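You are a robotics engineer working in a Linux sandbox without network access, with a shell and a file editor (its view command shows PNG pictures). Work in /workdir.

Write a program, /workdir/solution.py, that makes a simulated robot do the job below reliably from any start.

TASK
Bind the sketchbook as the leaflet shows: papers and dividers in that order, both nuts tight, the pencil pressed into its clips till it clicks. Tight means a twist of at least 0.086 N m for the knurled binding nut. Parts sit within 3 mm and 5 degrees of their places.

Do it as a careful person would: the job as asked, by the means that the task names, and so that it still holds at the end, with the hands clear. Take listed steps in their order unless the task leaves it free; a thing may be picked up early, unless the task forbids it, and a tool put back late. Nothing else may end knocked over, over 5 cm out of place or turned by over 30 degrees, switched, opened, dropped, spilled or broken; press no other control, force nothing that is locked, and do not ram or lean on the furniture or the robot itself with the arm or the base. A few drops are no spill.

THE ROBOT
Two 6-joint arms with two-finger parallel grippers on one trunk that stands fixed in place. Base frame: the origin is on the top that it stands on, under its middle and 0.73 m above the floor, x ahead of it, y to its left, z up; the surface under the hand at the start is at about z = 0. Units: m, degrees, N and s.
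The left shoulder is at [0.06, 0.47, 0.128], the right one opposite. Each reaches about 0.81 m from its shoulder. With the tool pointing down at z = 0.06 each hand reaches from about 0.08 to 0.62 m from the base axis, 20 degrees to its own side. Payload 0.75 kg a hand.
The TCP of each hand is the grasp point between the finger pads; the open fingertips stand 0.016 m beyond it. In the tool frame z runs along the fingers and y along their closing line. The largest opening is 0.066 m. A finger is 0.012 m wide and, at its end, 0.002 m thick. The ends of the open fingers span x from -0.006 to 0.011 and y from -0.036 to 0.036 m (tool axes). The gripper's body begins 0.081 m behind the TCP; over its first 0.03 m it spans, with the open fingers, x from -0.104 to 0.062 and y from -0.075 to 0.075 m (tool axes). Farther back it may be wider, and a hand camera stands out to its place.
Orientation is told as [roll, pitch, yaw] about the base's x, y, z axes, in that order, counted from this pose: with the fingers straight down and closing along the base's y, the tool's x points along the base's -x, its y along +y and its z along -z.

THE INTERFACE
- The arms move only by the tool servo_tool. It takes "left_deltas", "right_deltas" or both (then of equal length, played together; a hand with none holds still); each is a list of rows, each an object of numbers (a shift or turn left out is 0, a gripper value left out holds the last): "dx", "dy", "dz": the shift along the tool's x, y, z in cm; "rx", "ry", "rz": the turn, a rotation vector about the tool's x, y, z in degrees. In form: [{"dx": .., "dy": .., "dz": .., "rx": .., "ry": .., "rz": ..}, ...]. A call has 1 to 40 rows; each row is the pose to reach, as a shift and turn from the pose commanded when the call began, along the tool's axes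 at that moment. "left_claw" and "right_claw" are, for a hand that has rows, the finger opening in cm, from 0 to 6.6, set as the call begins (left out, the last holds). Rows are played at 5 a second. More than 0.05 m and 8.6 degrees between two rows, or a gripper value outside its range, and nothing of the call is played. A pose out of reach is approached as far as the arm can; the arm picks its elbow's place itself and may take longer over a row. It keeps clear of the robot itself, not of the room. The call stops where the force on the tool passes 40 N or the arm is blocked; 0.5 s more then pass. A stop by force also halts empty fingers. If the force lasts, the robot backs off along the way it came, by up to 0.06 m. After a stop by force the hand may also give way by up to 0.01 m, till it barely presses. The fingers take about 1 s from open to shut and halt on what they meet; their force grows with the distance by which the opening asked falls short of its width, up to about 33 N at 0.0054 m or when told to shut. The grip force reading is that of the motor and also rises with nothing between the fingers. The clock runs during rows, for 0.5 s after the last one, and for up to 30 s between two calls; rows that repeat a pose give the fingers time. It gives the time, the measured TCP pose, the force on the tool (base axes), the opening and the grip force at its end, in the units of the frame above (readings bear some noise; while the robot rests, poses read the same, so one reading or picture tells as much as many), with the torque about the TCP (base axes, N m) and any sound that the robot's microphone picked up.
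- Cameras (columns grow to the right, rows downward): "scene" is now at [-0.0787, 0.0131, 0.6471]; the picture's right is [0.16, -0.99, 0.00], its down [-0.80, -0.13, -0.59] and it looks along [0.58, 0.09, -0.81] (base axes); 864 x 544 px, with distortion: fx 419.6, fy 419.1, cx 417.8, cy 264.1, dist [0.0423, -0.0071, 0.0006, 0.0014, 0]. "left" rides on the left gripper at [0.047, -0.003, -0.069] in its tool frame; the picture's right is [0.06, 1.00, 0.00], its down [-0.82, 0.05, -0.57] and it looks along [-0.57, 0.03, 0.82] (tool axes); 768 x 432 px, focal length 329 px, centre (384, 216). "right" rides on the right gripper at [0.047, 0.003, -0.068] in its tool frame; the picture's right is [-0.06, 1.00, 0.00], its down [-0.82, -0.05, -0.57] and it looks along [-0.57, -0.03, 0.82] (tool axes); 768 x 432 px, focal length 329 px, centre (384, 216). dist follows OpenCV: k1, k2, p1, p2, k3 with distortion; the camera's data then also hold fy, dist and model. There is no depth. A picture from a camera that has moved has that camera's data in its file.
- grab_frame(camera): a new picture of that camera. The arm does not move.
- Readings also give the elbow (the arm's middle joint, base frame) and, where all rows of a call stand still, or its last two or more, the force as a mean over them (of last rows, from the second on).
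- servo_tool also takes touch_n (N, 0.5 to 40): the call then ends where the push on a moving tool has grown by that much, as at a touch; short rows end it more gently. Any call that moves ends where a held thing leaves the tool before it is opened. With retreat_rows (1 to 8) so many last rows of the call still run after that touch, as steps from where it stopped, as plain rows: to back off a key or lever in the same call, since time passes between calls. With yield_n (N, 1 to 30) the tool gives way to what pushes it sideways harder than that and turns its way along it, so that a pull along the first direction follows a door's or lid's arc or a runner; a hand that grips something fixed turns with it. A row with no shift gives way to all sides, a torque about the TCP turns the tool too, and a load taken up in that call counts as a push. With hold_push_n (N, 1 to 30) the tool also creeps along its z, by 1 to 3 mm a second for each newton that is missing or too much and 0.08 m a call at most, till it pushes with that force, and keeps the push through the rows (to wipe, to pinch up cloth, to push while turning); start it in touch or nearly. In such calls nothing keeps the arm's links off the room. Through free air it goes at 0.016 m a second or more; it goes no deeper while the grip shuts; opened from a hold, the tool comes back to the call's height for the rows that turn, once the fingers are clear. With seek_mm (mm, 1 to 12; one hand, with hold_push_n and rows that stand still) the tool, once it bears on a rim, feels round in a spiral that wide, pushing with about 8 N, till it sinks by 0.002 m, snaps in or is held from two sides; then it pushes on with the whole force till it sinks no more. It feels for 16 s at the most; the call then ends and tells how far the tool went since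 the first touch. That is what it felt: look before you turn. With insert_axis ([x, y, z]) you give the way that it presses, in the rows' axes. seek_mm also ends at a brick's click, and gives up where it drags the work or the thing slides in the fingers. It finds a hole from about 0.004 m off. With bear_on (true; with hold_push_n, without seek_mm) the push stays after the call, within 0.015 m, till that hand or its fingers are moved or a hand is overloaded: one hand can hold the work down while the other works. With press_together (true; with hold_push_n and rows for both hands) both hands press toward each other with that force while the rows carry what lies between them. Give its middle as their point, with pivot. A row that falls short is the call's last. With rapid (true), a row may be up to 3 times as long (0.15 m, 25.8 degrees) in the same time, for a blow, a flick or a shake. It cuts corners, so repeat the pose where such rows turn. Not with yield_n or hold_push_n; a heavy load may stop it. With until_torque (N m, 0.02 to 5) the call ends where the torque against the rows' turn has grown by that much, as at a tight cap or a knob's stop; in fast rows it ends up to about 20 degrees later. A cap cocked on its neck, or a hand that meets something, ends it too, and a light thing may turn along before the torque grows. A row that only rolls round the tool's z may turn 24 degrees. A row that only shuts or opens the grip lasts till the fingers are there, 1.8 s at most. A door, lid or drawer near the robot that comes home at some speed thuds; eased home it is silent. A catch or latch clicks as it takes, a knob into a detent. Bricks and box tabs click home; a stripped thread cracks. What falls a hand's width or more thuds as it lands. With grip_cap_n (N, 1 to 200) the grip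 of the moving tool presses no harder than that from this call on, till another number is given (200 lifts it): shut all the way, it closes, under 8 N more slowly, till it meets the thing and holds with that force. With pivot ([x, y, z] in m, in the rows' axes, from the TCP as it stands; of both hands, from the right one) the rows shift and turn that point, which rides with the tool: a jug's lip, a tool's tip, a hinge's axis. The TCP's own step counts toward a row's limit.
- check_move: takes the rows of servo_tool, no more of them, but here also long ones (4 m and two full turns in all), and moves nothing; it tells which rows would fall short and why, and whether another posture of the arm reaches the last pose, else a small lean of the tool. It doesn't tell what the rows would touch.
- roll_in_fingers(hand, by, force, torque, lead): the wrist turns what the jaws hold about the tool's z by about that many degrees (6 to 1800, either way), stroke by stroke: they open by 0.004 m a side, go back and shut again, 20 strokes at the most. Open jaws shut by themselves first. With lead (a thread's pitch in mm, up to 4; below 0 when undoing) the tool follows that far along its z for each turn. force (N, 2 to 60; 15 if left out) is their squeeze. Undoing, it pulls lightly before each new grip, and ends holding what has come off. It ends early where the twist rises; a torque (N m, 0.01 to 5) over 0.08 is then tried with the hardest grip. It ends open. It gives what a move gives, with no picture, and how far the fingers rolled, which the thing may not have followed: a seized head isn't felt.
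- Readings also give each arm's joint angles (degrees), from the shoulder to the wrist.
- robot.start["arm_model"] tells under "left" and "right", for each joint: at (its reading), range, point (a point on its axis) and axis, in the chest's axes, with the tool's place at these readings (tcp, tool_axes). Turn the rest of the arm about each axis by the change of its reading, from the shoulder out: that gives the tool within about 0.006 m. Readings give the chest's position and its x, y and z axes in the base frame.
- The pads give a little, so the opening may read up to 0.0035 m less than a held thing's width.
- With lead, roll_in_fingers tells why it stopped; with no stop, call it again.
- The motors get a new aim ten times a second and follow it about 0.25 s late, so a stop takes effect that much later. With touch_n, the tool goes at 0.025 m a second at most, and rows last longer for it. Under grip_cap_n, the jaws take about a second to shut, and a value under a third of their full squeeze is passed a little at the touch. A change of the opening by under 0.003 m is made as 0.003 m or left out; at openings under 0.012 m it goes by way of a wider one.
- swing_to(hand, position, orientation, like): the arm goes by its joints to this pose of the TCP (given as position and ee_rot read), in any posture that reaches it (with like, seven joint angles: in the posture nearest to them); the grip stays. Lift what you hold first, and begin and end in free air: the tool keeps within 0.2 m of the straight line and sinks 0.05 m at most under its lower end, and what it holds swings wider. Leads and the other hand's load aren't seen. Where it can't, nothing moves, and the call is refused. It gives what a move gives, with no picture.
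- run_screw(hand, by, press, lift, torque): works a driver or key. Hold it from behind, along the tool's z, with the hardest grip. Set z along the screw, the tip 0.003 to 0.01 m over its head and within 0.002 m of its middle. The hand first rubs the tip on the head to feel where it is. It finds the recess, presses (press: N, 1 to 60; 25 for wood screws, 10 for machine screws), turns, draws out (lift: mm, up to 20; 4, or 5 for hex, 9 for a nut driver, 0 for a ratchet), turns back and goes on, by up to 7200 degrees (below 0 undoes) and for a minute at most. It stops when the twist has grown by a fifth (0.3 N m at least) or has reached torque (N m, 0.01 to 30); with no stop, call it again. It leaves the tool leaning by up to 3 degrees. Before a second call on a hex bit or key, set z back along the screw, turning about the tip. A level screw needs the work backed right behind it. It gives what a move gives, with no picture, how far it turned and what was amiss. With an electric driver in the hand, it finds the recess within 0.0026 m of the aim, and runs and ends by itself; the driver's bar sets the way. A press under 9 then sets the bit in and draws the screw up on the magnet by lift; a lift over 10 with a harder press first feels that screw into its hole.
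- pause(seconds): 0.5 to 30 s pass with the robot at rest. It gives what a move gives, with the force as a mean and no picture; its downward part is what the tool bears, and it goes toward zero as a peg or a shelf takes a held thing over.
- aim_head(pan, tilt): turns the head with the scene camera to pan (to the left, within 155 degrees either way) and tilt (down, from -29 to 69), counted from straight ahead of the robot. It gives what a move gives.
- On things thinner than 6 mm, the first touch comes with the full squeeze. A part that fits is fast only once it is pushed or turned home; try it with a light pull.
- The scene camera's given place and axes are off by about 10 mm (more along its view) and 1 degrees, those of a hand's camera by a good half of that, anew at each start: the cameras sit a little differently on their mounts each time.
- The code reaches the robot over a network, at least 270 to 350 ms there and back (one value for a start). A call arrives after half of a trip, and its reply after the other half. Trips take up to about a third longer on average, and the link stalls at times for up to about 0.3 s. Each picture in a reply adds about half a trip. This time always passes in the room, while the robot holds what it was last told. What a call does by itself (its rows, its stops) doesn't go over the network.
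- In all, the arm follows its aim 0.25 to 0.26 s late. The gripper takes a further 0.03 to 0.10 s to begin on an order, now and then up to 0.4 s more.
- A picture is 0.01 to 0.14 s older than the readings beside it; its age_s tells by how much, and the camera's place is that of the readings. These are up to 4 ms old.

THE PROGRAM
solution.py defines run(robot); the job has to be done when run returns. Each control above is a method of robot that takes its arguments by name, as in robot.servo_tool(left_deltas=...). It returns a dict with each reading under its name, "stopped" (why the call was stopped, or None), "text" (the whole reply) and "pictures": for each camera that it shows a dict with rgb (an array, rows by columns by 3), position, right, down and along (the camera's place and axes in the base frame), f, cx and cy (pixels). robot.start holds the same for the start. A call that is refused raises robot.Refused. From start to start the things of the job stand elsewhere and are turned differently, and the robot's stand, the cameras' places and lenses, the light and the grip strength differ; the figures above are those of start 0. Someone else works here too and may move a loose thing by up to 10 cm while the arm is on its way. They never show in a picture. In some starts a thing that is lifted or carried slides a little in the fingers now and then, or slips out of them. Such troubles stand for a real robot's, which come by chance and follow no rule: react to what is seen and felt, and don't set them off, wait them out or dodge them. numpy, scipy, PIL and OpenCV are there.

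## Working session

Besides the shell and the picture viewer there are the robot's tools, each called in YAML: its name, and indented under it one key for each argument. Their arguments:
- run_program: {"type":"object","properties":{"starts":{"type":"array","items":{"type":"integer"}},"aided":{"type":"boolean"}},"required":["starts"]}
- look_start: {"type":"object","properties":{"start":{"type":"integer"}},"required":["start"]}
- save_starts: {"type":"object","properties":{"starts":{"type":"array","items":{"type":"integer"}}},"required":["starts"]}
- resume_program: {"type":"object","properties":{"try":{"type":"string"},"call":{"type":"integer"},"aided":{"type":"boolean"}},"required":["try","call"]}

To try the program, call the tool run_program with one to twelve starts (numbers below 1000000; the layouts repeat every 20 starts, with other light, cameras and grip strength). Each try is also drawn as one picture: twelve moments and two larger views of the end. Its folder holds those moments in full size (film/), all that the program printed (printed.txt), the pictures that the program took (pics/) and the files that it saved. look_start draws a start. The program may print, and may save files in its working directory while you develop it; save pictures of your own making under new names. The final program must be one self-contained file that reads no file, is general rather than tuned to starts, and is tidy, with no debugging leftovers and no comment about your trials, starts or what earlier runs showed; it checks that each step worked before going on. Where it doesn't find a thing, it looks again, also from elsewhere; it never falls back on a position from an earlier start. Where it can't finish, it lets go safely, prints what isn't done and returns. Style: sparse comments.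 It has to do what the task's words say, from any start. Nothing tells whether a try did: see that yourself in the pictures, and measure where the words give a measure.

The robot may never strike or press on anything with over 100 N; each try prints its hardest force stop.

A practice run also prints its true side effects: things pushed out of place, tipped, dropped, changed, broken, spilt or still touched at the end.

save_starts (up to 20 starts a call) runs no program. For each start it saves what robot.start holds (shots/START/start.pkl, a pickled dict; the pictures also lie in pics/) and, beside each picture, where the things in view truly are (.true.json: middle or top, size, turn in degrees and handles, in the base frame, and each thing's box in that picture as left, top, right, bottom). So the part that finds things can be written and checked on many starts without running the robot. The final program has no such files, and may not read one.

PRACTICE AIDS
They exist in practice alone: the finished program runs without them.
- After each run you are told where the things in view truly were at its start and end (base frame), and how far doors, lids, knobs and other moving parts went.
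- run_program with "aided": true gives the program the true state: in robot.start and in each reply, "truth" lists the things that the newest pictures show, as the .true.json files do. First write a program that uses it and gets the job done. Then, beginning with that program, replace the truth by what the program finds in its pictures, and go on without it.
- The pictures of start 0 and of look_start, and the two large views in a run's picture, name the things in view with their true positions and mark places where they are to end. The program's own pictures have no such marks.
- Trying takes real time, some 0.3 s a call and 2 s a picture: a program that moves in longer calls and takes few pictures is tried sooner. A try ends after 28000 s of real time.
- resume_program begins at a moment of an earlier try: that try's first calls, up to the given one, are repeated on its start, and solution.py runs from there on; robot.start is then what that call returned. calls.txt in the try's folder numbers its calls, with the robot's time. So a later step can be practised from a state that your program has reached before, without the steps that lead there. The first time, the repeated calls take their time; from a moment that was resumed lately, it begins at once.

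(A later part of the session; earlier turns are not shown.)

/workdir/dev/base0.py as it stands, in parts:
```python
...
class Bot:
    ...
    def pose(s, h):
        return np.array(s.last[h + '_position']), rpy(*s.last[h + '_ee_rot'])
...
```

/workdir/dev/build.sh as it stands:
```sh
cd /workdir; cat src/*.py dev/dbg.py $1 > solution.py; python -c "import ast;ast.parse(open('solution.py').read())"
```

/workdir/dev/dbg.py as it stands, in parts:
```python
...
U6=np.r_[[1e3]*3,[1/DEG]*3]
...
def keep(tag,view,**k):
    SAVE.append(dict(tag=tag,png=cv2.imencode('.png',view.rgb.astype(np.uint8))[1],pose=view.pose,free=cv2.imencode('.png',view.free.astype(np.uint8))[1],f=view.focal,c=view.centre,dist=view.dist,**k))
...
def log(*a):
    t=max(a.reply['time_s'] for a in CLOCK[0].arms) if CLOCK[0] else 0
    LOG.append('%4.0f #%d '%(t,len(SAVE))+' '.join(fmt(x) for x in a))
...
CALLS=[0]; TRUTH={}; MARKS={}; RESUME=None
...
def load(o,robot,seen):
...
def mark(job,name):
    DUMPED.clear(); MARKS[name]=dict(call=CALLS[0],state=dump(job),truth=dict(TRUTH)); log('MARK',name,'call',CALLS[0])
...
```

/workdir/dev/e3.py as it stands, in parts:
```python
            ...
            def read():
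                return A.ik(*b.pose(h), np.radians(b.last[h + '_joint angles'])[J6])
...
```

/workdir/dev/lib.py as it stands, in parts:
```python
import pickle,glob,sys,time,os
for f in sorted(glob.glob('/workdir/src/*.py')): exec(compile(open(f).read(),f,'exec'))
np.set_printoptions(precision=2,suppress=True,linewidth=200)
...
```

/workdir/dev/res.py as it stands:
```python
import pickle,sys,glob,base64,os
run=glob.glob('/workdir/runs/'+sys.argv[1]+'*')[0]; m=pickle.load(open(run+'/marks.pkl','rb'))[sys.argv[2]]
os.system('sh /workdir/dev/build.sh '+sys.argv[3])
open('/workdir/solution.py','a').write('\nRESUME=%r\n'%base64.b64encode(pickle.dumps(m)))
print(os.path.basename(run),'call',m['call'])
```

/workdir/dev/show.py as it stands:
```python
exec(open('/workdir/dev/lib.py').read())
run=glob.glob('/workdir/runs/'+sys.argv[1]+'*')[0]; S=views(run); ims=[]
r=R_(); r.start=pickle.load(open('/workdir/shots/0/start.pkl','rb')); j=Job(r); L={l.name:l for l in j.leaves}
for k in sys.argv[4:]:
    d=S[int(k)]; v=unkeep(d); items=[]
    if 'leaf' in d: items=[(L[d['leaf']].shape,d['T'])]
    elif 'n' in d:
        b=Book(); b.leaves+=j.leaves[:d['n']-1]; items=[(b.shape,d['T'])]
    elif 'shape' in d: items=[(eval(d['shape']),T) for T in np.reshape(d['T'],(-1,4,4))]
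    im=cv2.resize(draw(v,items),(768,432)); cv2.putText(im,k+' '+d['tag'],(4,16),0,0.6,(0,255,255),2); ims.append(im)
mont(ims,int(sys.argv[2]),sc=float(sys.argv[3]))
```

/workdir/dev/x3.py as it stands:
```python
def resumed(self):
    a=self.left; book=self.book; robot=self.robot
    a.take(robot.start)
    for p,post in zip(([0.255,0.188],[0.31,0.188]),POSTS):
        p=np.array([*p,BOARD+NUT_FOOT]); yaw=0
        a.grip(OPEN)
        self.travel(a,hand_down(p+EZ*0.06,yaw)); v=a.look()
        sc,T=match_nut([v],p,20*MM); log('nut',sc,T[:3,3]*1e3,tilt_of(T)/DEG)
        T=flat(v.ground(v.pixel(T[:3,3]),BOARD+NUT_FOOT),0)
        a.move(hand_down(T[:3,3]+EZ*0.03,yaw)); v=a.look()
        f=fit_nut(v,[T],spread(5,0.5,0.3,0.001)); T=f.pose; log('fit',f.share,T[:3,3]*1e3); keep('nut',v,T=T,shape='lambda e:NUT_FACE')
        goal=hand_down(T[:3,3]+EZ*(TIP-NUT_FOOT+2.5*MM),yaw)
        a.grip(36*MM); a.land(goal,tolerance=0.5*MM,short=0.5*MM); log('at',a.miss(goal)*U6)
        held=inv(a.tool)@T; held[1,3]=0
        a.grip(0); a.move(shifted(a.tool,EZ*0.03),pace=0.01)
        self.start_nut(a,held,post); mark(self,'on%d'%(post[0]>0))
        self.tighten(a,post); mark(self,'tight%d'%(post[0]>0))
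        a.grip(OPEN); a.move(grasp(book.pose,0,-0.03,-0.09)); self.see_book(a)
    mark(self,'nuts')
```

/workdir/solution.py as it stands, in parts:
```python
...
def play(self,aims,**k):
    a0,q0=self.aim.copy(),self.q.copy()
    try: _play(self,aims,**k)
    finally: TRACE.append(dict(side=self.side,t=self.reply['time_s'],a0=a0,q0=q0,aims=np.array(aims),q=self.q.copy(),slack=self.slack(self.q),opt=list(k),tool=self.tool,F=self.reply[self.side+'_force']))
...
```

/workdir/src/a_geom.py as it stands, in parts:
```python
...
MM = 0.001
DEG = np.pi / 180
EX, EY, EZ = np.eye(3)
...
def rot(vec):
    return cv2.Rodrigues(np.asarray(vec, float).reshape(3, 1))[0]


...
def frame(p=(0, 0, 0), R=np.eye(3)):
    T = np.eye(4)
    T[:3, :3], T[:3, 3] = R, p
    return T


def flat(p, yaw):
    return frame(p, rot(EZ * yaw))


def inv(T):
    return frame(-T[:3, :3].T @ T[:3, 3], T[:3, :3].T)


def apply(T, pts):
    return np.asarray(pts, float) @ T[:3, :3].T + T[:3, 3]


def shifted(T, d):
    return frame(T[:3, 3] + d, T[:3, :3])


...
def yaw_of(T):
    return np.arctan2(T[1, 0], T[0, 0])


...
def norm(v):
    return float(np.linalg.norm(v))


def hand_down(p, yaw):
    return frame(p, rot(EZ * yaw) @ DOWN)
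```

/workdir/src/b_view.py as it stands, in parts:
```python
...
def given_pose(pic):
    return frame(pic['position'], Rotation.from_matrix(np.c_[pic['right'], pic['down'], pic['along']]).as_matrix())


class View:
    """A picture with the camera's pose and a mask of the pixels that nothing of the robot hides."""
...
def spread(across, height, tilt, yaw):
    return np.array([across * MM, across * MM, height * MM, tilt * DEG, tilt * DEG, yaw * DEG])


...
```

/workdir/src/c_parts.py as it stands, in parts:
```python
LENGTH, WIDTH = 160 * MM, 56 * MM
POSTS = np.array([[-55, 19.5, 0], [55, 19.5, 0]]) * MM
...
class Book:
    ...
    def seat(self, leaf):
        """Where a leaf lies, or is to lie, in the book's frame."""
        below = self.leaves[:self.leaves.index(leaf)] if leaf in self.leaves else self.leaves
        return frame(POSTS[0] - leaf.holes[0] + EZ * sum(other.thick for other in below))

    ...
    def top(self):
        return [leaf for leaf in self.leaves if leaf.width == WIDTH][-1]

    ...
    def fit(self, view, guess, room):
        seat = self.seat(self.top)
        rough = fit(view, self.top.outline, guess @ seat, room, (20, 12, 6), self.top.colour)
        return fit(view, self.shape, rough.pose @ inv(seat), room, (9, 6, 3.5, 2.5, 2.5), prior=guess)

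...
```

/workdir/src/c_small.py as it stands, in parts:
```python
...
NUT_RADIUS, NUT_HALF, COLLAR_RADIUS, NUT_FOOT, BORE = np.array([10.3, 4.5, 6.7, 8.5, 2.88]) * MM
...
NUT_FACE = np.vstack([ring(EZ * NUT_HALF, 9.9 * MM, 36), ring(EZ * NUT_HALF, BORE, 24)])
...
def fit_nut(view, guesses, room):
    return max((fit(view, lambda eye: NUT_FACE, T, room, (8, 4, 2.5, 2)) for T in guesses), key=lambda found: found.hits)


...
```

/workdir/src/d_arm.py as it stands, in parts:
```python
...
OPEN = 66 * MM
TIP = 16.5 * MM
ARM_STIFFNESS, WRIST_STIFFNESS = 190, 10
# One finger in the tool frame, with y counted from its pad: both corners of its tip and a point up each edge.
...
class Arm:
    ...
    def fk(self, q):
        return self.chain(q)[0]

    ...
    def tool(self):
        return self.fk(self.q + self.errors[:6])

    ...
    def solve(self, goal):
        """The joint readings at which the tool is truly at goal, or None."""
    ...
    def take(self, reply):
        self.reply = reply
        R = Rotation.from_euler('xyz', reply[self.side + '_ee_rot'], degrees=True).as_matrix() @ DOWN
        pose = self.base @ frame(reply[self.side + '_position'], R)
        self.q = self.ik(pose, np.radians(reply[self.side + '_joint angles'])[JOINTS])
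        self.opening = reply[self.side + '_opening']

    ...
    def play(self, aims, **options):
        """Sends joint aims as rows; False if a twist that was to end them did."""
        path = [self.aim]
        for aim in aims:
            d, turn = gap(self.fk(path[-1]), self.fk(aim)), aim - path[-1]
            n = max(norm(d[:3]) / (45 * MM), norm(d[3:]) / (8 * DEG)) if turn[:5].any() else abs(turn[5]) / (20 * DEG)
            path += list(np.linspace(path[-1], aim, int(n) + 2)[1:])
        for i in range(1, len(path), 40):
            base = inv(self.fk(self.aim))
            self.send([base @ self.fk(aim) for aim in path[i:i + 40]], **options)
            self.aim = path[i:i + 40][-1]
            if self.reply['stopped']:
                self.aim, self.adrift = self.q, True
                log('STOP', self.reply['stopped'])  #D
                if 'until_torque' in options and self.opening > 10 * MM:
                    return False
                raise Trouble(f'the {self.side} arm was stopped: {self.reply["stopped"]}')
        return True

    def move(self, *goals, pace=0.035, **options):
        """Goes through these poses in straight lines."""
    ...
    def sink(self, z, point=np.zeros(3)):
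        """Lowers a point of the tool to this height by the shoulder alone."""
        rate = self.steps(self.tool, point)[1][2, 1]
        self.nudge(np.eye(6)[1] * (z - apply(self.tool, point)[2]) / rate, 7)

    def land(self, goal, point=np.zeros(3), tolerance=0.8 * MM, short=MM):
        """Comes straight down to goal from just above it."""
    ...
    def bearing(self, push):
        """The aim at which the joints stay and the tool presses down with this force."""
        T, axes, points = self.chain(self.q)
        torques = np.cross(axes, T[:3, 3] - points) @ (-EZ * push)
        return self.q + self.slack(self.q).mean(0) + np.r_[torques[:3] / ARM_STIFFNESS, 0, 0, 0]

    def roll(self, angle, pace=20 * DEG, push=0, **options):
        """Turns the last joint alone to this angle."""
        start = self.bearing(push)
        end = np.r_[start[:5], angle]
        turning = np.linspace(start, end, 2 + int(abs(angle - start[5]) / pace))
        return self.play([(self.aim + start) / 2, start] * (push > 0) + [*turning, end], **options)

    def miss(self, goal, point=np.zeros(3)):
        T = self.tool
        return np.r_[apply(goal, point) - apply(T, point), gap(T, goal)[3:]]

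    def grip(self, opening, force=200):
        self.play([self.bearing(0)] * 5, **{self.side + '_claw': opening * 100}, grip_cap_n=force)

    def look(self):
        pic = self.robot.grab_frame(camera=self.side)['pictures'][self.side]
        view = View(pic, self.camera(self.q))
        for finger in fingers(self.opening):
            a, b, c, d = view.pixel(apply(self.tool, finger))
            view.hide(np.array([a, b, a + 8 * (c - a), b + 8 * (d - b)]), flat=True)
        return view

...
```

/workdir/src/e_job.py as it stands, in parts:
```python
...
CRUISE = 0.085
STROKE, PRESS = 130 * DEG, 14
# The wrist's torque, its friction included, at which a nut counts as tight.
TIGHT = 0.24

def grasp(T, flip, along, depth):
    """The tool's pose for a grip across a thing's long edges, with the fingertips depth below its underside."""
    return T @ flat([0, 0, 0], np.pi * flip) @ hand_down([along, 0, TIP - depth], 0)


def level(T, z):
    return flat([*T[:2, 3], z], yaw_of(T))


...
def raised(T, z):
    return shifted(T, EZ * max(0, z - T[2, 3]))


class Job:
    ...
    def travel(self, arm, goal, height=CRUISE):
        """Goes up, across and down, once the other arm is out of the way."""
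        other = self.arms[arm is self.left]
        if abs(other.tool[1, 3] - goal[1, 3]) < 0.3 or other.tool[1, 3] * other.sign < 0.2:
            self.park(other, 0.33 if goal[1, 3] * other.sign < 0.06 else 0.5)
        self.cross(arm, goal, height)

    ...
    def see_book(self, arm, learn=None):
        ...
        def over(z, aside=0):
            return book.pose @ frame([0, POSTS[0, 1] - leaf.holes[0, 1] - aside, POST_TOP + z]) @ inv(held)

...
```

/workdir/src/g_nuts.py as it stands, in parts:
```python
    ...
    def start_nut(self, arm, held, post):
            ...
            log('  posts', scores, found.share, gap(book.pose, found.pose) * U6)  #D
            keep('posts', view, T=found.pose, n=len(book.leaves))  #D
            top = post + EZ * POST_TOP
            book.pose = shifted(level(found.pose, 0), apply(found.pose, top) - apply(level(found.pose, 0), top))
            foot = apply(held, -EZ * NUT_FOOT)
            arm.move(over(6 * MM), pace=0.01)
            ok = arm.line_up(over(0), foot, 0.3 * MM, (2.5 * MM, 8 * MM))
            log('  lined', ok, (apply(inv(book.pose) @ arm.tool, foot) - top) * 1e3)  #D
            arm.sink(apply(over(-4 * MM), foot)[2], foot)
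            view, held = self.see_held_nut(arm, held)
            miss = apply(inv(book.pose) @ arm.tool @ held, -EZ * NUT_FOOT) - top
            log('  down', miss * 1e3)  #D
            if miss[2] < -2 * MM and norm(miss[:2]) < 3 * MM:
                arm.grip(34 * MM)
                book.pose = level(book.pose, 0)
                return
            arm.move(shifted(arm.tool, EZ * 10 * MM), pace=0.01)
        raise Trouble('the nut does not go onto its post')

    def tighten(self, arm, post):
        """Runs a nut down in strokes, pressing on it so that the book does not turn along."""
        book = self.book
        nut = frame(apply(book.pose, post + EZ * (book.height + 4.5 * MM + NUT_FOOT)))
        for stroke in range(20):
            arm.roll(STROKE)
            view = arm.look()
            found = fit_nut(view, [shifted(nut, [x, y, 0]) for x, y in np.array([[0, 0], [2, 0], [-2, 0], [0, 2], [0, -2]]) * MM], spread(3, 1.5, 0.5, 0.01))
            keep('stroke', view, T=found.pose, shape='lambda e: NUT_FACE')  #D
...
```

```bash
cd /workdir && cat $(ls -d runs/* | tail -1)/log.txt | cut -c1-200 | head -100
```

```text
 523 #0 nut 0.63 [256.0 190.0 26.5] 0.00
 526 #0 fit 0.98 [257.0 189.7 26.2]
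 536 #1 at [-0.31 -0.25 1.52 -0.03 -0.06 -0.09]
 548 #1   nut held 0.96 [0.37 0.12 8.99] 0.37
 548 #2   posts [0.97 0.52] 0.86 [-0.39 1.97 0.66 -0.41 0.12 0.04]
 567 #3   lined False [0.84 1.01 6.59]
 570 #3   nut held 0.98 [0.34 0.17 9.05] 0.50
 570 #4   down [0.42 0.37 -0.81]
 574 #4   nut held 0.93 [0.48 0.12 8.85] 0.35
 574 #5   posts [0.97 0.56] 0.87 [-0.32 0.51 0.18 -0.40 0.24 0.11]
 577 #6   lined True [0.68 0.35 3.46]
 579 #6   nut held 0.98 [0.42 0.17 8.93] 0.48
 579 #7   down [0.02 0.19 -0.35]
 584 #7   nut held 0.96 [0.40 0.12 8.95] 0.26
 584 #8   posts [0.97 0.55] 0.91 [-0.03 -1.10 0.26 -0.28 0.54 -0.03]
 592 #9   lined True [0.81 0.76 5.86]
 594 #9   nut held 0.96 [0.35 0.17 9.03] 0.56
 594 #10   down [0.45 0.13 -0.93]
 598 #10   nut held 0.96 [0.34 0.12 9.02] 0.62
 598 #11   posts [0.95 0.55] 0.89 [-0.64 0.35 0.57 -0.44 0.36 0.00]
 602 #12   lined True [0.78 0.38 5.18]
 604 #12   nut held 0.98 [0.33 0.18 9.05] 0.56
 604 #13   down [0.09 -0.10 -0.37]
 608 #13   nut held 0.94 [0.32 0.12 9.05] 0.72
 608 #14   posts [0.96 0.56] 0.93 [-0.29 -1.90 0.32 -0.19 0.95 0.07]
 614 #15   lined True [1.06 0.54 5.93]
 617 #15   nut held 0.98 [0.30 0.19 9.11] 0.45
 617 #16   down [0.16 0.04 -3.44]
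 619 #16 MARK on0 call 367
 622 #17   stroke 0.93 [260.8 98.7 52.7] [-0.36 1.99 -2.36 0.05 -0.10 0.00]
 637 #17     turned -129.39 [-0.09 0.43 0.37 -0.02 -0.10 -0.61] [-0.10 0.10 11.8] [-0.19 -0.08 0.02] 63.29 60.77
 639 #17     twist 0.06 -132.68 [6.00 -11.0 16.3] [0.37 0.10 -0.05] 60.47
 641 #17     twist 0.03 -135.84 [4.30 -9.10 15.5] [0.21 0.06 0.01] 59.96
 643 #17     twist 0.06 -138.63 [4.10 -8.60 15.6] [0.11 0.02 -0.02] 59.66
 645 #17     twist 0.06 -141.64 [3.50 -7.20 14.3] [-0.08 -0.10 0.05] 59.67
 652 #18   stroke 0.48 [259.8 101.2 54.5] [0.26 -2.24 0.97 -0.31 0.01 -0.00]
 663 #18     turned -129.75 [0.19 0.44 0.35 0.12 0.33 -0.25] [2.40 -3.20 11.7] [0.07 -0.19 -0.02] 62.46 59.97
 665 #18     twist 0.06 -132.64 [1.60 -3.70 13.7] [0.02 -0.04 0.00] 59.48
 667 #18     twist 0.05 -135.69 [4.20 -9.20 15.9] [0.23 0.04 -0.04] 59.16
 669 #18     twist 0.06 -138.68 [1.30 -3.30 14.4] [-0.03 -0.09 0.04] 58.86
 671 #18     twist 0.06 -141.63 [3.60 -8.50 15.1] [0.14 0.03 -0.03] 58.78
 678 #19   stroke 0.95 [259.2 105.2 51.7] [-1.37 1.34 1.67 0.11 -0.28 0.00]
 692 #19     turned -129.30 [-0.15 0.37 0.53 -0.12 -0.08 -0.70] [1.30 -4.00 13.4] [-0.12 -0.03 0.06] 62.50 60.45
 694 #19     twist 0.06 -132.67 [5.00 -9.60 14.3] [-0.07 -0.07 0.06] 59.87
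 696 #19     twist 0.08 -135.54 [3.90 -4.60 14.6] [0.04 -0.01 0.06] 59.58
 698 #19     twist 0.05 -138.68 [4.00 -6.30 14.8] [0.14 0.08 0.01] 59.28
 700 #19     twist 0.03 -141.84 [2.60 -5.70 13.7] [-0.18 -0.13 0.03] 58.97
 707 #20   stroke 0.97 [256.8 108.3 51.1] [0.88 0.63 1.82 -0.29 -0.23 -0.00]
 721 #20     turned -129.45 [-0.07 0.38 0.49 -0.06 0.07 -0.55] [1.20 -3.30 12.9] [-0.23 -0.10 0.03] 63.01 60.79
 723 #20     twist 0.07 -132.58 [2.30 -5.00 14.3] [0.10 0.00 0.00] 60.41
 725 #20     twist 0.04 -135.80 [2.30 -7.30 15.6] [0.27 0.08 0.02] 60.21
 727 #20     twist 0.02 -138.91 [4.20 -8.60 14.4] [0.14 -0.04 0.00] 60.01
 729 #20     twist 0.03 -141.81 [5.40 -10.9 16.1] [0.34 0.18 -0.02] 59.70
 736 #21   stroke 0.95 [256.5 111.3 50.6] [0.26 0.62 1.38 0.34 0.18 -0.00]
 748 #21     turned -129.65 [0.08 0.34 0.63 0.00 0.10 -0.35] [1.90 -3.60 12.5] [-0.24 -0.14 0.03] 62.83 61.02
 750 #21     twist 0.02 -132.90 [2.10 -5.10 16.1] [0.27 0.09 0.01] 60.81
 752 #21     twist 0.05 -135.72 [5.00 -10.8 17.2] [0.36 0.15 -0.02] 59.92
 754 #21     twist 0.01 -138.92 [4.70 -10.3 14.8] [0.37 0.10 -0.02] 59.51
 756 #21     twist 0.01 -141.97 [1.90 -5.40 14.8] [0.10 -0.02 -0.01] 59.32
 763 #22   stroke 0.97 [257.2 113.0 49.8] [-0.97 1.24 1.50 0.54 0.19 -0.00]
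 776 #22     turned -129.51 [0.03 0.34 0.51 -0.07 0.16 -0.49] [1.70 -2.70 12.9] [-0.13 -0.01 0.07] 63.72 61.39
 778 #22     twist 0.07 -132.60 [1.80 -1.50 13.5] [-0.19 -0.14 0.00] 61.19
 780 #22     twist 0.06 -135.68 [3.20 -6.60 15.6] [0.26 0.08 0.01] 60.89
 782 #22     twist 0.05 -138.71 [2.60 -4.00 15.1] [0.17 0.03 0.01] 60.79
 784 #22     twist 0.05 -141.72 [0.80 -3.70 14.6] [-0.01 -0.04 0.05] 60.49
 791 #23   stroke 0.92 [257.3 114.7 49.2] [-0.51 1.12 0.36 0.36 0.27 -0.00]
 802 #23     turned -129.81 [0.13 0.38 0.50 0.12 0.11 -0.19] [3.80 -4.80 13.2] [0.16 -0.02 -0.06] 61.32 59.23
 804 #23     twist 0.06 -132.63 [3.60 -7.50 15.8] [0.21 0.05 -0.03] 58.95
 806 #23     twist 0.06 -135.66 [3.40 -4.60 16.0] [0.23 0.04 0.02] 58.84
 808 #23     twist 0.08 -138.56 [1.90 -3.40 14.7] [0.08 -0.06 0.05] 58.54
 810 #23     twist 0.03 -141.85 [3.10 -7.70 14.4] [0.19 0.03 -0.03] 58.44
 817 #24   stroke 0.97 [257.2 116.9 48.8] [-1.13 1.21 2.85 0.38 0.33 -0.00]
 831 #24     turned -129.70 [0.17 0.38 0.54 0.01 0.17 -0.30] [-2.20 3.10 8.90] [-0.31 -0.43 0.09] 62.80 60.89
 833 #24     twist 0.13 -132.23 [1.80 -3.50 14.3] [0.07 -0.06 0.06] 60.60
 835 #24     twist 0.08 -135.55 [2.50 -6.90 14.7] [0.17 0.03 0.03] 60.28
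 837 #24     twist 0.12 -138.33 [4.10 -8.50 14.9] [0.28 0.13 0.08] 59.68
 839 #24     twist 0.11 -141.40 [2.90 -7.30 15.2] [0.18 0.01 0.07] 59.19
 846 #25   stroke 0.97 [257.0 118.8 48.0] [-0.72 1.75 1.76 0.80 -0.02 -0.00]
 860 #25     turned -129.63 [-0.02 -0.21 0.07 -0.22 0.34 -0.37] [-3.70 3.50 0.90] [-0.24 -0.34 0.09] 64.46 56.29
 862 #25     twist 0.10 -132.40 [2.70 -4.80 17.0] [0.30 -0.07 0.05] 55.87
 864 #25     twist 0.06 -135.65 [3.20 -9.30 17.0] [0.65 -0.03 0.05] 55.85
 866 #25     twist 0.14 -138.22 [2.70 -4.90 16.9] [0.41 -0.13 0.08] 55.84
 868 #25     twist 0.16 -141.09 [3.50 -5.90 17.5] [0.58 -0.08 0.05] 55.94
 875 #26   stroke 0.35 [256.0 118.3 48.7] [-1.41 1.92 4.24 0.72 0.01 -0.00]
 886 #26     turned -129.99 [0.12 -0.46 -0.10 0.03 0.09 -0.01] [-1.80 2.40 2.20] [-0.18 -0.18 0.00] 63.96 53.23
 888 #26     twist 0.05 -132.70 [-1.10 3.00 3.70] [-0.26 -0.08 0.09] 43.40
 890 #26     twist 0.00 -135.99 [3.00 -4.50 5.90] [0.42 0.17 -0.03] 35.09
 892 #26     twist 0.03 -138.82 [-1.40 2.80 2.60] [-0.24 -0.06 0.11] 28.02
 894 #26     twist 0.00 -141.99 [-2.90 6.00 2.10] [-0.34 -0.25 0.02] 20.83
 901 #27   stroke 0.23 [253.6 118.3 48.9] [-0.96 -21.6 40.2 -4.71 -2.34 -0.12]
 914 #27     turned -129.63 [0.05 -0.36 -0.15 0.12 0.08 -0.37] [0.60 0.00 3.20] [0.07 0.10 0.04] 63.86 53.46
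 916 #27     twist -0.04 -133.23 [2.50 -3.90 5.90] [0.39 0.14 -0.04] 44.69
 918 #27     twist -0.04 -136.21 [0.70 -2.30 4.60] [0.25 0.09 -0.06] 36.07
 920 #27     twist -0.03 -139.18 [0.30 -2.70 4.30] [0.25 0.11 -0.01] 28.55
 922 #27     twist 0.04 -141.78 [0.70 -4.80 4.20] [0.32 0.14 -0.04] 21.15
 929 #28   stroke 0.33 [253.1 120.5 49.6] [9.54 -18.9 40.4 -4.74 -3.46 -0.14]
 945 #28     turned -130.10 [0.14 -0.54 -0.10 -0.21 -0.01 0.10] [-2.20 1.70 1.60] [-0.11 -0.16 -0.03] 63.51 51.93
 947 #28     twist 0.05 -132.74 [2.00 -4.60 6.30] [0.35 0.13 -0.04] 43.24
 949 #28     twist 0.05 -135.74 [-1.70 3.90 1.90] [-0.37 -0.12 0.11] 34.03
 951 #28     twist 0.02 -138.89 [2.10 -4.20 5.60] [0.32 0.14 -0.02] 26.22
```

```bash
cd /workdir && sed -i 's/    try: _play(self,aims,\*\*k)/    try: return _play(self,aims,**k)/' dev/dbg.py && python dev/show.py 021_start2 3 0.55 16 17 23 24 25 26
```

```text
Traceback (most recent call last):
  File "/workdir/dev/show.py", line 1, in <module>
    exec(open('/workdir/dev/lib.py').read())
    ~~~~^^^^^^^^^^^^^^^^^^^^^^^^^^^^^^^^^^^^
  File "<string>", line 2, in <module>
  File "/workdir/src/g_nuts.py", line 2
    def see_held_nut(self, arm, held):
IndentationError: unexpected indent
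```

View /workdir/v/a.png

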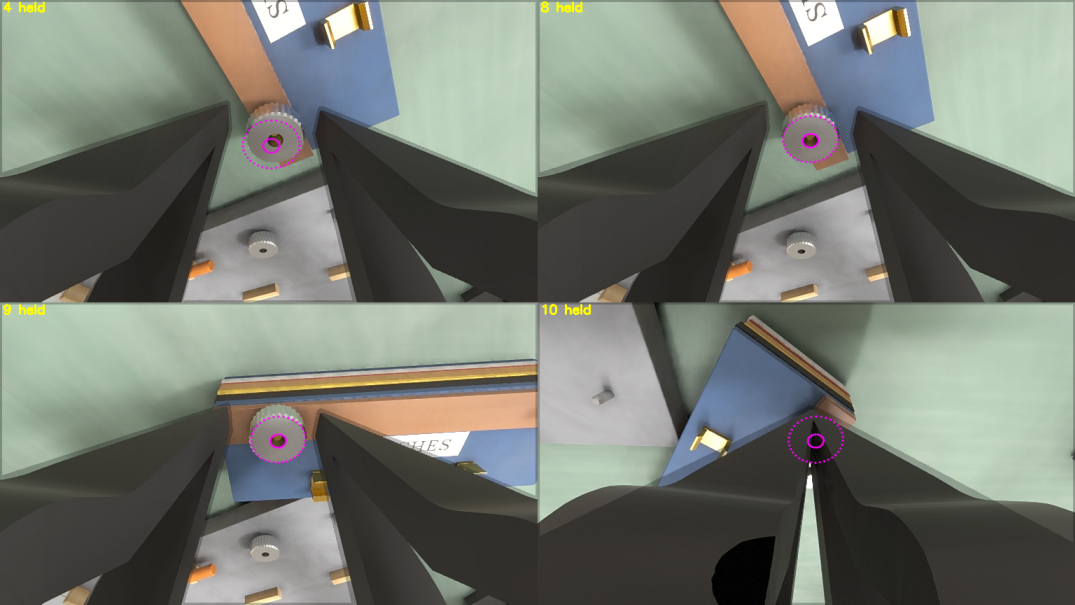

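```bash
cd /workdir && python - <<'E'
p='dev/lib.py'; s=open(p).read()
s=s.replace("for f in sorted(glob.glob('/workdir/src/*.py')): exec(compile(open(f).read(),f,'exec'))","open('/tmp/all.py','w').write(''.join(open(f).read() for f in sorted(glob.glob('/workdir/src/*.py')))); exec(compile(open('/tmp/all.py').read(),'/tmp/all.py','exec'))")
open(p,'w').write(s)
E
python dev/show.py 021_start2 3 0.55 16 17 23 24 25 26; sed -n '/#24/,/#26   stroke/p' runs/021_start2/log.txt | head -0; awk '$2>805 && $2<880' runs/021_start2/calls.txt | tr '\n' ';'
```

```text
439 805.6 s servo_tool;440 807.6 s servo_tool;441 809.6 s servo_tool;442 810.8 s servo_tool;443 812.7 s servo_tool;444 816.7 s servo_tool;445 817.0 s grab_frame;446 818.8 s servo_tool;447 820.6 s servo_tool;448 830.6 s servo_tool;449 832.6 s servo_tool;450 834.7 s servo_tool;451 836.7 s servo_tool;452 838.8 s servo_tool;453 840.0 s servo_tool;454 841.8 s servo_tool;455 845.8 s servo_tool;456 846.1 s grab_frame;457 847.9 s servo_tool;458 849.7 s servo_tool;459 859.5 s servo_tool;460 861.6 s servo_tool;461 863.6 s servo_tool;462 865.6 s servo_tool;463 867.6 s servo_tool;464 868.8 s servo_tool;465 870.6 s servo_tool;466 874.6 s servo_tool;467 874.9 s grab_frame;468 877.0 s servo_tool;469 878.8 s servo_tool;
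```

View /workdir/v/a.png

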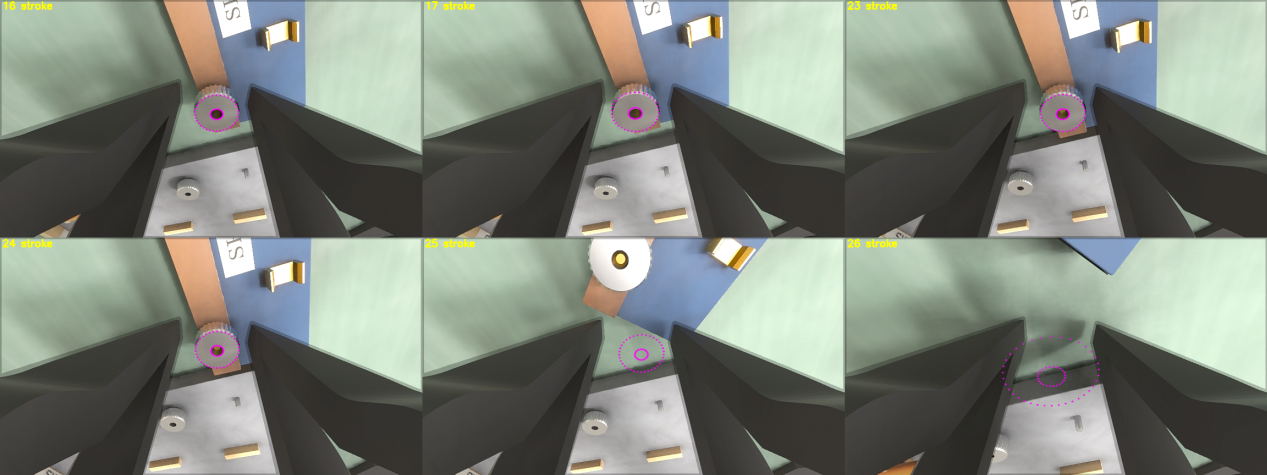

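```bash
cd /workdir && sed -i 's/^ARM_STIFFNESS, WRIST_STIFFNESS = 190, 10/ARM_STIFFNESS, WRIST_STIFFNESS = np.array([200, 205, 360]), 10/' src/d_arm.py && python - <<'E'
import pickle,numpy as np
T=pickle.load(open('/workdir/runs/021_start2/trace.pkl','rb')); t=[x for x in T if abs(x['t']-847.9)<0.2][0]
open('/workdir/dev/x5.py','w').write('''
def resumed(self):
    a=self.left; book=self.book; robot=self.robot; CALLS[0]=457
    a.take(robot.start); a.aim=np.array(%r)
    def say(t): log(t,(a.aim-a.q)/DEG,a.q[5]/DEG,a.reply['left_torque'],a.reply['left_force'],a.tool[:3,3]*1e3,a.opening*1e3)
    def see():
        v=a.look(); keep('v',v)
    a.move(shifted(a.tool,-EZ*2*MM),pace=0.005); a.grip(0); say('grip')
    free=a.roll(a.q[5]-170*DEG,10*DEG,9,until_torque=0.06); say('run %%s'%%free); see()
    if free:
        a.play([a.bearing(0)]*2); a.grip(34*MM); a.roll(130*DEG); a.grip(0)
        free=a.roll(a.q[5]-170*DEG,10*DEG,9,until_torque=0.06); say('run %%s'%%free); see()
    start=a.bearing(9); a.play([start]*2); say('press')
    for k in range(14):
        end=a.aim.copy(); end[5]-=3*DEG; a.play([(a.aim+end)/2,end,end]); say('step')
        if k%%3==2: see()
'''%t['aims'][-1].tolist())
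E
python dev/res.py 021_start2 on0 dev/x5.py
```

```text
021_start2 call 367
```

resume_program:
  try: "021_start2"
  call: 457

```text
start 2: the program crashed; ended at 868 s after 9 calls; force stops 0; side effects: none; picture: runs/022_start2/film.png
truly, at the start (base frame, m): back cover middle [0.319, -0.018, 0.025], turned -166.0 degrees; white paper block middle [0.344, 0.305, 0.03], turned -90.0 degrees; red divider card middle [0.32, -0.248, 0.027], turned -95.0 degrees; brown paper block middle [0.431, 0.305, 0.03], turned -90.0 degrees; yellow divider card middle [0.233, -0.24, 0.027], turned -95.0 degrees; black paper block middle [0.257, 0.305, 0.03], turned -90.0 degrees; front cover middle [0.407, -0.256, 0.033], turned -95.0 degrees; walnut spine strip middle [0.332, -0.124, 0.028], turned -5.0 degrees; knurled binding nut middle [0.245, 0.18, 0.025], turned -90.0 degrees; knurled binding nut middle [0.3, 0.18, 0.025], turned -90.0 degrees; orange pocket pencil middle [0.405, 0.18, 0.029], turned 0.0 degrees; cover parts board middle [0.328, -0.22, 0.016], turned -95.0 degrees; paper parts board middle [0.35, 0.275, 0.016], turned -90.0 degrees; leaflet middle [0.618, -0.011, 0.133], turned -90.0 degrees
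truly, at the end (base frame, m): back cover middle [0.17, 0.102, 0.025], turned -145.0 degrees; white paper block middle [0.17, 0.102, 0.008], turned -145.0 degrees; red divider card middle [0.167, 0.099, 0.013], turned -145.0 degrees; brown paper block middle [0.17, 0.101, 0.018], turned -145.0 degrees; yellow divider card middle [0.167, 0.099, 0.023], turned -145.0 degrees; black paper block middle [0.17, 0.102, 0.028], turned -144.0 degrees; front cover middle [0.169, 0.101, 0.038], turned -144.0 degrees; walnut spine strip middle [0.181, 0.086, 0.038], turned 36.0 degrees; knurled binding nut middle [0.226, 0.118, 0.046], turned 110.0 degrees; knurled binding nut middle [0.295, 0.192, 0.025], turned -93.0 degrees; orange pocket pencil middle [0.4, 0.186, 0.029], turned -3.0 degrees; paper parts board middle [0.35, 0.284, 0.016], turned -93.0 degrees; cover parts board middle [0.328, -0.22, 0.016], turned -95.0 degrees; leaflet middle [0.618, -0.011, 0.133], turned -90.0 degrees
Traceback (most recent call last):
  File "solution.py", line 1173, in run
    job=CLOCK[0]=load(m['state'],robot,{}); resumed(job)
                                            ~~~~~~~^^^^^
  File "solution.py", line 1190, in resumed
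    free=a.roll(a.q[5]-170*DEG,10*DEG,9,until_torque=0.06); say('run %s'%free); see()
  File "solution.py", line 728, in roll
    return self.play([(self.aim + start) / 2, start] * (push > 0) + [*turning, end], **options)
           ~~~~~~~~~^^^^^^^^^^^^^^^^^^^^^^^^^^^^^^^^^^^^^^^^^^^^^^^^^^^^^^^^^^^^^^^^^^^^^^^^^^^
  File "solution.py", line 1134, in play
    try: return _play(self,aims,**k)
                ~~~~~^^^^^^^^^^^^^^^
  File "solution.py", line 646, in play
    raise Trouble(f'the {self.side} arm was stopped: {self.reply["stopped"]}')
<run_path>.Trouble: the left arm was stopped: stopped in row 17 (left hand): the held thing left the tool; the commanded pose is now the measured one
```

```bash
cd /workdir && cat $(ls -d runs/* | tail -1)/log.txt | cut -c1-200 | head -40; python dev/show.py 022_start2 3 0.5 0 1 2 3 4
```

```text
 849 #0 grip [-0.00 -1.33 -0.05 0.10 -0.33 -0.17] 130.10 [0.35 0.34 0.00] [3.80 -6.10 1.30] [258.8 118.2 59.2] 19.60
 855 #0 run True [-0.06 -0.34 0.13 -0.26 -0.07 -0.65] -39.25 [-0.06 -0.01 0.13] [-1.90 -0.30 4.50] [257.1 117.5 58.1] 19.60
 868 #1 STOP stopped in row 17 (left hand): the held thing left the tool; the commanded pose is now the measured one
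Traceback (most recent call last):
  File "solution.py", line 1173, in run
    job=CLOCK[0]=load(m['state'],robot,{}); resumed(job)
                                            ~~~~~~~^^^^^
  File "solution.py", line 1190, in resumed
    free=a.roll(a.q[5]-170*DEG,10*DEG,9,until_torque=0.06); say('run %s'%free); see()
  File "solution.py", line 728, in roll
    return self.play([(self.aim + start) / 2, start] * (push > 0) + [*turning, end], **options)
           ~~~~~~~~~^^^^^^^^^^^^^^^^^^^^^^^^^^^^^^^^^^^^^^^^^^^^^^^^^^^^^^^^^^^^^^^^^^^^^^^^^^^
  File "solution.py", line 1134, in play
    try: return _play(self,aims,**k)
                ~~~~~^^^^^^^^^^^^^^^
  File "solution.py", line 646, in play
    raise Trouble(f'the {self.side} arm was stopped: {self.reply["stopped"]}')
<run_path>.Trouble: the left arm was stopped: stopped in row 17 (left hand): the held thing left the tool; the commanded pose is now the measured one
Traceback (most recent call last):
  File "/workdir/dev/show.py", line 5, in <module>
    d=S[int(k)]; v=unkeep(d); items=[]
      ~^^^^^^^^
IndexError: list index out of range
```

```bash
cd /workdir && python - <<'E'
s=open('/workdir/dev/x5.py').read()
s=s[:s.index("    def see():")]+'''
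    def see():
        v=a.look(); keep('v',v)
        P=apply(book.pose,POSTS[0]); B=shifted(book.pose,np.r_[(a.tool[:3,3]-P)[:2],0]); best=None
        for d in range(0,-50,-4):
            T=frame(a.tool[:3,3]*[1,1,0])@flat([0,0,0],d*DEG)@frame(-a.tool[:3,3]*[1,1,0])@B
            b=fit(v,book.top.outline,T@book.seat(book.top),spread(3,1,1,3),(12,6,3),'blue')
            if best is None or b.hits>best.hits: best=b
        log('   book',best.share,best.hits,yaw_of(best.pose)/DEG)
    a.move(shifted(a.tool,-EZ*1*MM),pace=0.005); a.grip(0); say('grip')
    a.roll(a.q[5]-140*DEG,10*DEG,9); say('run'); see()
    a.play([a.bearing(0)]*2); a.grip(34*MM); a.roll(100*DEG); a.grip(0); see()
    start=a.bearing(15); a.play([start]*2); say('press')
    for k in range(24):
        end=a.aim.copy(); end[5]-=7*DEG; a.play([(a.aim+end)/2,end]); say('step')
        if k%3==2: see()
'''
open('/workdir/dev/x5.py','w').write(s)
E
python dev/res.py 021_start2 on0 dev/x5.py
```

```text
021_start2 call 367
```

resume_program:
  try: "021_start2"
  call: 457

```text
start 2: the program ran to its end; ended at 897 s after 42 calls; force stops 0; side effects: book nut0 is still touched; picture: runs/023_start2/film.png
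truly, at the start (base frame, m): back cover middle [0.319, -0.018, 0.025], turned -166.0 degrees; white paper block middle [0.344, 0.305, 0.03], turned -90.0 degrees; red divider card middle [0.32, -0.248, 0.027], turned -95.0 degrees; brown paper block middle [0.431, 0.305, 0.03], turned -90.0 degrees; yellow divider card middle [0.233, -0.24, 0.027], turned -95.0 degrees; black paper block middle [0.257, 0.305, 0.03], turned -90.0 degrees; front cover middle [0.407, -0.256, 0.033], turned -95.0 degrees; walnut spine strip middle [0.332, -0.124, 0.028], turned -5.0 degrees; knurled binding nut middle [0.245, 0.18, 0.025], turned -90.0 degrees; knurled binding nut middle [0.3, 0.18, 0.025], turned -90.0 degrees; orange pocket pencil middle [0.405, 0.18, 0.029], turned 0.0 degrees; cover parts board middle [0.328, -0.22, 0.016], turned -95.0 degrees; paper parts board middle [0.35, 0.275, 0.016], turned -90.0 degrees; leaflet middle [0.618, -0.011, 0.133], turned -90.0 degrees
truly, at the end (base frame, m): back cover middle [0.19, 0.081, 0.025], turned -136.0 degrees; white paper block middle [0.19, 0.082, 0.008], turned -136.0 degrees; red divider card middle [0.187, 0.078, 0.013], turned -136.0 degrees; brown paper block middle [0.19, 0.081, 0.018], turned -136.0 degrees; yellow divider card middle [0.187, 0.078, 0.023], turned -136.0 degrees; black paper block middle [0.19, 0.081, 0.028], turned -136.0 degrees; front cover middle [0.189, 0.081, 0.038], turned -136.0 degrees; walnut spine strip middle [0.203, 0.067, 0.038], turned 44.0 degrees; knurled binding nut middle [0.243, 0.105, 0.046], turned -8.0 degrees; knurled binding nut middle [0.3, 0.181, 0.025], turned -90.0 degrees; orange pocket pencil middle [0.405, 0.181, 0.029], turned 0.0 degrees; paper parts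 board middle [0.35, 0.276, 0.016], turned -90.0 degrees; cover parts board middle [0.328, -0.22, 0.016], turned -95.0 degrees; leaflet middle [0.618, -0.011, 0.133], turned -90.0 degrees
```

```bash
cd /workdir && cat $(ls -d runs/* | tail -1)/log.txt | cut -c1-160 | head -42
```

```text
 849 #0 grip [0.00 -1.35 -0.10 0.10 -0.25 -0.16] 130.10 [0.38 0.37 0.03] [4.30 -6.50 0.40] [258.8 118.2 60.8] 19.60
 853 #0 run [-0.27 -0.41 0.26 -0.27 0.15 -0.38] -9.51 [-0.42 -0.24 0.17] [-4.40 1.90 1.70] [256.5 115.5 59.8] 20.00
 853 #1    book 0.71 41 -126.72
 861 #2    book 0.41 18 -128.13
 863 #2 press [0.09 0.42 0.47 -0.09 -0.09 0.22] 99.10 [0.49 0.14 -0.11] [1.10 -3.20 16.2] [258.1 114.2 59.5] 19.60
 864 #2 step [0.12 0.33 0.42 -0.16 -0.02 -0.92] 93.24 [0.35 0.26 0.12] [1.50 -1.60 13.9] [258.0 114.3 58.5] 19.60
 866 #2 step [0.08 0.29 0.36 -0.08 -0.00 -0.82] 86.14 [0.17 0.06 0.18] [1.90 -3.40 11.2] [257.8 114.5 58.0] 19.60
 867 #2 step [0.15 0.11 0.47 -0.17 -0.04 -0.21] 78.53 [0.45 0.15 0.04] [1.40 -4.20 11.9] [258.1 114.4 57.2] 19.60
 867 #3    book 0.42 18 -128.39
 869 #3 step [0.16 0.07 0.42 -0.20 0.01 -0.29] 71.62 [0.35 0.15 0.05] [2.30 -5.00 11.1] [258.0 114.5 56.7] 19.60
 870 #3 step [0.17 0.12 0.30 -0.21 0.07 -0.19] 64.51 [0.28 0.06 0.02] [1.00 -2.70 11.7] [257.8 114.9 56.5] 19.60
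 871 #3 step [0.20 0.13 0.27 -0.29 0.10 -0.33] 57.65 [0.07 -0.03 0.09] [-0.80 -0.40 11.0] [257.8 114.9 56.5] 19.60
 871 #4    book 0.33 16 -128.15
 873 #4 step [0.21 0.13 0.27 -0.29 0.09 -0.32] 50.64 [0.07 -0.11 0.07] [-1.50 -1.70 11.2] [257.8 115.0 56.4] 19.60
 874 #4 step [0.21 0.11 0.31 -0.28 -0.01 -0.53] 43.85 [-0.03 -0.10 0.12] [0.40 -2.00 10.1] [257.7 115.1 56.5] 19.60
 876 #4 step [0.21 0.11 0.29 -0.26 -0.01 -0.42] 36.74 [0.17 -0.05 0.11] [0.70 -2.60 12.4] [257.7 115.2 56.4] 19.60
 876 #5    book 0.32 15 -129.43
 878 #5 step [0.22 0.16 0.21 -0.27 0.08 -0.18] 29.50 [0.26 -0.12 0.07] [3.20 -5.70 11.7] [257.7 115.3 56.4] 19.60
 879 #5 step [0.20 0.14 0.25 -0.21 0.01 -0.51] 22.83 [0.07 -0.20 0.12] [1.70 -3.10 10.3] [257.7 115.4 56.4] 19.60
 880 #5 step [0.21 0.04 0.38 -0.21 -0.08 -0.69] 16.01 [0.03 -0.21 0.13] [0.90 -3.10 10.9] [257.9 115.1 56.3] 19.60
 880 #6    book 0.29 11 -129.20
 882 #6 step [0.19 0.09 0.31 -0.14 -0.04 -0.82] 9.14 [-0.07 -0.30 0.14] [-1.20 1.40 8.80] [257.8 115.3 56.3] 19.60
 883 #6 step [0.20 0.04 0.38 -0.16 -0.14 -0.78] 2.10 [-0.03 -0.29 0.16] [-0.50 2.10 9.90] [257.8 115.3 56.3] 19.60
 884 #6 step [0.20 0.07 0.31 -0.14 -0.06 -0.87] -4.81 [0.50 0.06 0.12] [1.40 -3.40 14.1] [257.8 115.4 56.2] 19.60
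 884 #7    book 0.72 36 -129.60
 886 #7 step [0.24 0.08 0.30 -0.21 -0.02 -0.77] -11.91 [0.11 -0.15 0.17] [0.90 -0.80 12.1] [257.9 115.4 56.2] 19.60
 887 #7 step [0.25 0.07 0.31 -0.22 -0.07 -0.73] -18.95 [0.30 -0.13 0.15] [-0.10 -1.10 11.2] [257.9 115.5 56.2] 19.60
 888 #7 step [0.25 0.07 0.31 -0.20 -0.06 -0.84] -25.84 [0.26 -0.13 0.11] [1.20 -1.80 11.4] [257.9 115.5 56.2] 19.60
 888 #8    book 0.74 45 -130.74
 890 #8 step [0.27 0.09 0.28 -0.26 -0.06 -0.68] -33.00 [0.15 -0.18 0.17] [-2.00 0.10 9.80] [257.8 115.6 56.2] 19.60
 892 #8 step [0.26 0.08 0.30 -0.24 -0.08 -0.80] -39.88 [-0.09 -0.36 0.19] [-4.60 5.60 7.30] [257.8 115.6 56.2] 19.60
 893 #8 step [0.28 0.05 0.31 -0.29 -0.09 -0.65] -47.03 [-0.08 -0.31 0.19] [-2.50 2.30 9.60] [257.8 115.6 56.1] 19.60
 893 #9    book 0.53 30 -132.63
 894 #9 step [0.21 0.07 0.30 -0.10 -0.08 -0.73] -53.95 [0.10 -0.18 0.26] [-0.40 -0.10 10.5] [257.8 115.7 56.1] 19.60
 896 #9 step [0.26 0.03 0.35 -0.22 -0.16 -0.74] -60.94 [0.27 -0.09 0.06] [-0.80 -0.50 10.6] [257.8 115.7 56.1] 19.60
 897 #9 step [0.25 0.04 0.32 -0.20 -0.10 -0.58] -68.10 [0.00 -0.10 0.14] [-1.40 2.00 7.80] [257.8 115.7 56.0] 19.20
 897 #10    book 0.37 32 -134.61
```

```bash
cd /workdir && python - <<'E'
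p='src/d_arm.py'; s=open(p).read()
s=s.replace('''        """Sends joint aims as rows; False if a twist that was to end them did."""
''','')
s=s.replace('''                if 'until_torque' in options and self.opening > 10 * MM:
                    return False
''','').replace('''{self.reply["stopped"]}')
        return True
''','''{self.reply["stopped"]}')
''')
a=s.index("    def roll(self"); b=s.index("    def miss(self")
s=s[:a]+'''    def roll(self, *angles, pace=20 * DEG, push=0):
        """Turns the last joint alone to these angles; gives the torque that it is left with."""
        aims = [self.bearing(push)]
        for angle in angles:
            aims += list(np.linspace(aims[-1], np.r_[aims[0][:5], angle], 2 + int(abs(angle - aims[-1][5]) / pace))[1:])
        self.play(aims)
        return abs(self.aim - self.q)[5] * WRIST_STIFFNESS

'''+s[b:]
open(p,'w').write(s)
p='src/g_nuts.py'; s=open(p).read()
s=s.replace('''            arm.sink(apply(over(-4 * MM), foot)[2], foot)
''','''            arm.sink(apply(over(-4 * MM), foot)[2], foot)
            log('  sunk', (apply(inv(book.pose) @ arm.tool, foot) - top) * 1e3)  #D
            if apply(arm.tool, foot)[2] > apply(book.pose, top)[2] - 3 * MM:
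                arm.roll(arm.q[5] - 30 * DEG, arm.q[5] + 30 * DEG, arm.q[5], pace=10 * DEG, push=6)
''')
s=s.replace('''                arm.grip(34 * MM)
                book.pose = level(book.pose, 0)
''','''                arm.grip(34 * MM)
                arm.move(raised(arm.tool, 0.1), pace=0.015)
                arm.grip(OPEN)
                book.pose = level(book.pose, 0)
''')
s=s[:s.index("    def tighten(self")]+'''    def steady(self, arm):
        """Puts the fingers loosely round the arm's own end of the book, leaning away from the other hand."""
        flip = arm is self.right
        self.travel(arm, grasp(self.book.pose, flip, -0.03, -0.09))
        self.see_book(arm)
        end = self.book.pose @ flat([0, 0, 0], np.pi * (not flip)) @ frame([66 * MM, 0, 22 * MM], rot(EY * 30 * DEG))
        goal = end @ hand_down([0, 0, TIP], 0)
        arm.move(shifted(goal, EZ * 0.07))
        arm.move(shifted(goal, EZ * 0.03), goal, pace=0.012)
        log('  steady', arm.miss(goal) * U6, arm.q / DEG)  #D
        keep('steady', arm.look())  #D
        arm.grip(WIDTH + 6 * MM)

    def see_nut_on(self, arm, near):
        view = arm.look()
        guesses = [frame(near + np.array([x, y, 0]) * MM) for x in (-3, 0, 3) for y in (-3, 0, 3)]
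        found = fit_nut(view, guesses, spread(3, 1.5, 0.5, 0.01))
        log('  nut on', found.share, found.pose[:3, 3] * 1e3)  #D
        keep('nut on', view, T=found.pose, shape='lambda e: NUT_FACE')  #D
        return found.pose[:3, 3]

    def tighten(self, arm, post):
        """Runs a nut down in strokes of the wrist while the other hand keeps the book from turning along."""
        book, other = self.book, self.arms[arm is self.left]
        self.steady(other)
        shift = book.pose[:3, 3]
        nut = apply(book.pose, post + EZ * (book.height + 4.5 * MM + NUT_FOOT))
        above = hand_down(nut + EZ * 0.045, yaw_of(book.pose) + np.pi * (arm is self.right))
        # The gripper's long side has to stay turned away from the other hand.
        far = arm.solve(above)[5] + np.pi
        ends = [min(far + 100 * DEG, arm.limits[5, 1] - 4 * DEG), far - 100 * DEG]
        start, end = ends if arm.axes[5] @ arm.home[:3, 2] < 0 else ends[::-1]
        q = arm.solve(above)
        q[5] = np.mean(ends)
        above = arm.fk(q + arm.errors[:6])
        arm.grip(36 * MM)
        arm.move(shifted(above, EY * arm.sign * 0.08))
        arm.move(above)
        nut = self.see_nut_on(arm, nut)
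        log('  ends', start / DEG, end / DEG)  #D
        keep('scene', View(*(lambda pic: (pic, given_pose(pic)))(self.robot.grab_frame(camera='scene')['pictures']['scene'])))  #D
        tips = np.r_[nut[:2], book.height + 5 * MM + TIP]
        arm.land(frame(tips, above[:3, :3]))
        for stroke in range(30):
            free = arm.roll(start)
            goal = frame(tips, arm.tool[:3, :3])
            if norm(arm.miss(goal)[:3]) > 1.5 * MM:
                arm.move(goal, pace=0.005)
            if stroke % 3 == 0: self.see_nut_on(arm, nut)  #D
            arm.grip(0)
            twist = arm.roll(end, pace=12 * DEG)
            log('    twist', stroke, twist, free, arm.reply[arm.side + '_torque'][2], arm.opening * 1e3, arm.miss(goal)[:3] * 1e3, [l for l in arm.reply['text'].split('\\n') if not l.startswith(('left', 'right', 'time', 'chest', 'head'))])  #D
            arm.grip(34 * MM)
            mark(self, 's%d' % stroke)  #D
            if twist > TIGHT:
                break
        self.see_nut_on(arm, nut)
        arm.move(raised(arm.tool, 0.1), pace=0.015)
        arm.move(shifted(arm.tool, EY * arm.sign * 0.12))
        other.grip(OPEN)
        other.move(shifted(other.tool, EZ * 0.07), pace=0.015)
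'''
open(p,'w').write(s)
p='src/e_job.py'; s=open(p).read()
s=s.replace("STROKE, PRESS = 130 * DEG, 14\n","").replace("TIGHT = 0.24","TIGHT = 0.3"); open(p,'w').write(s)
s=open('dev/x3.py').read()
s=s.replace("zip(([0.255,0.188],[0.31,0.188]),POSTS)","zip(([0.255,0.188],),POSTS)").replace("        a.grip(OPEN); a.move(grasp(book.pose,0,-0.03,-0.09)); self.see_book(a)\n","")
open('dev/x3.py','w').write(s)
E
python dev/res.py 014_start2 stacked dev/x3.py
```

```text
014_start2 call 300
```

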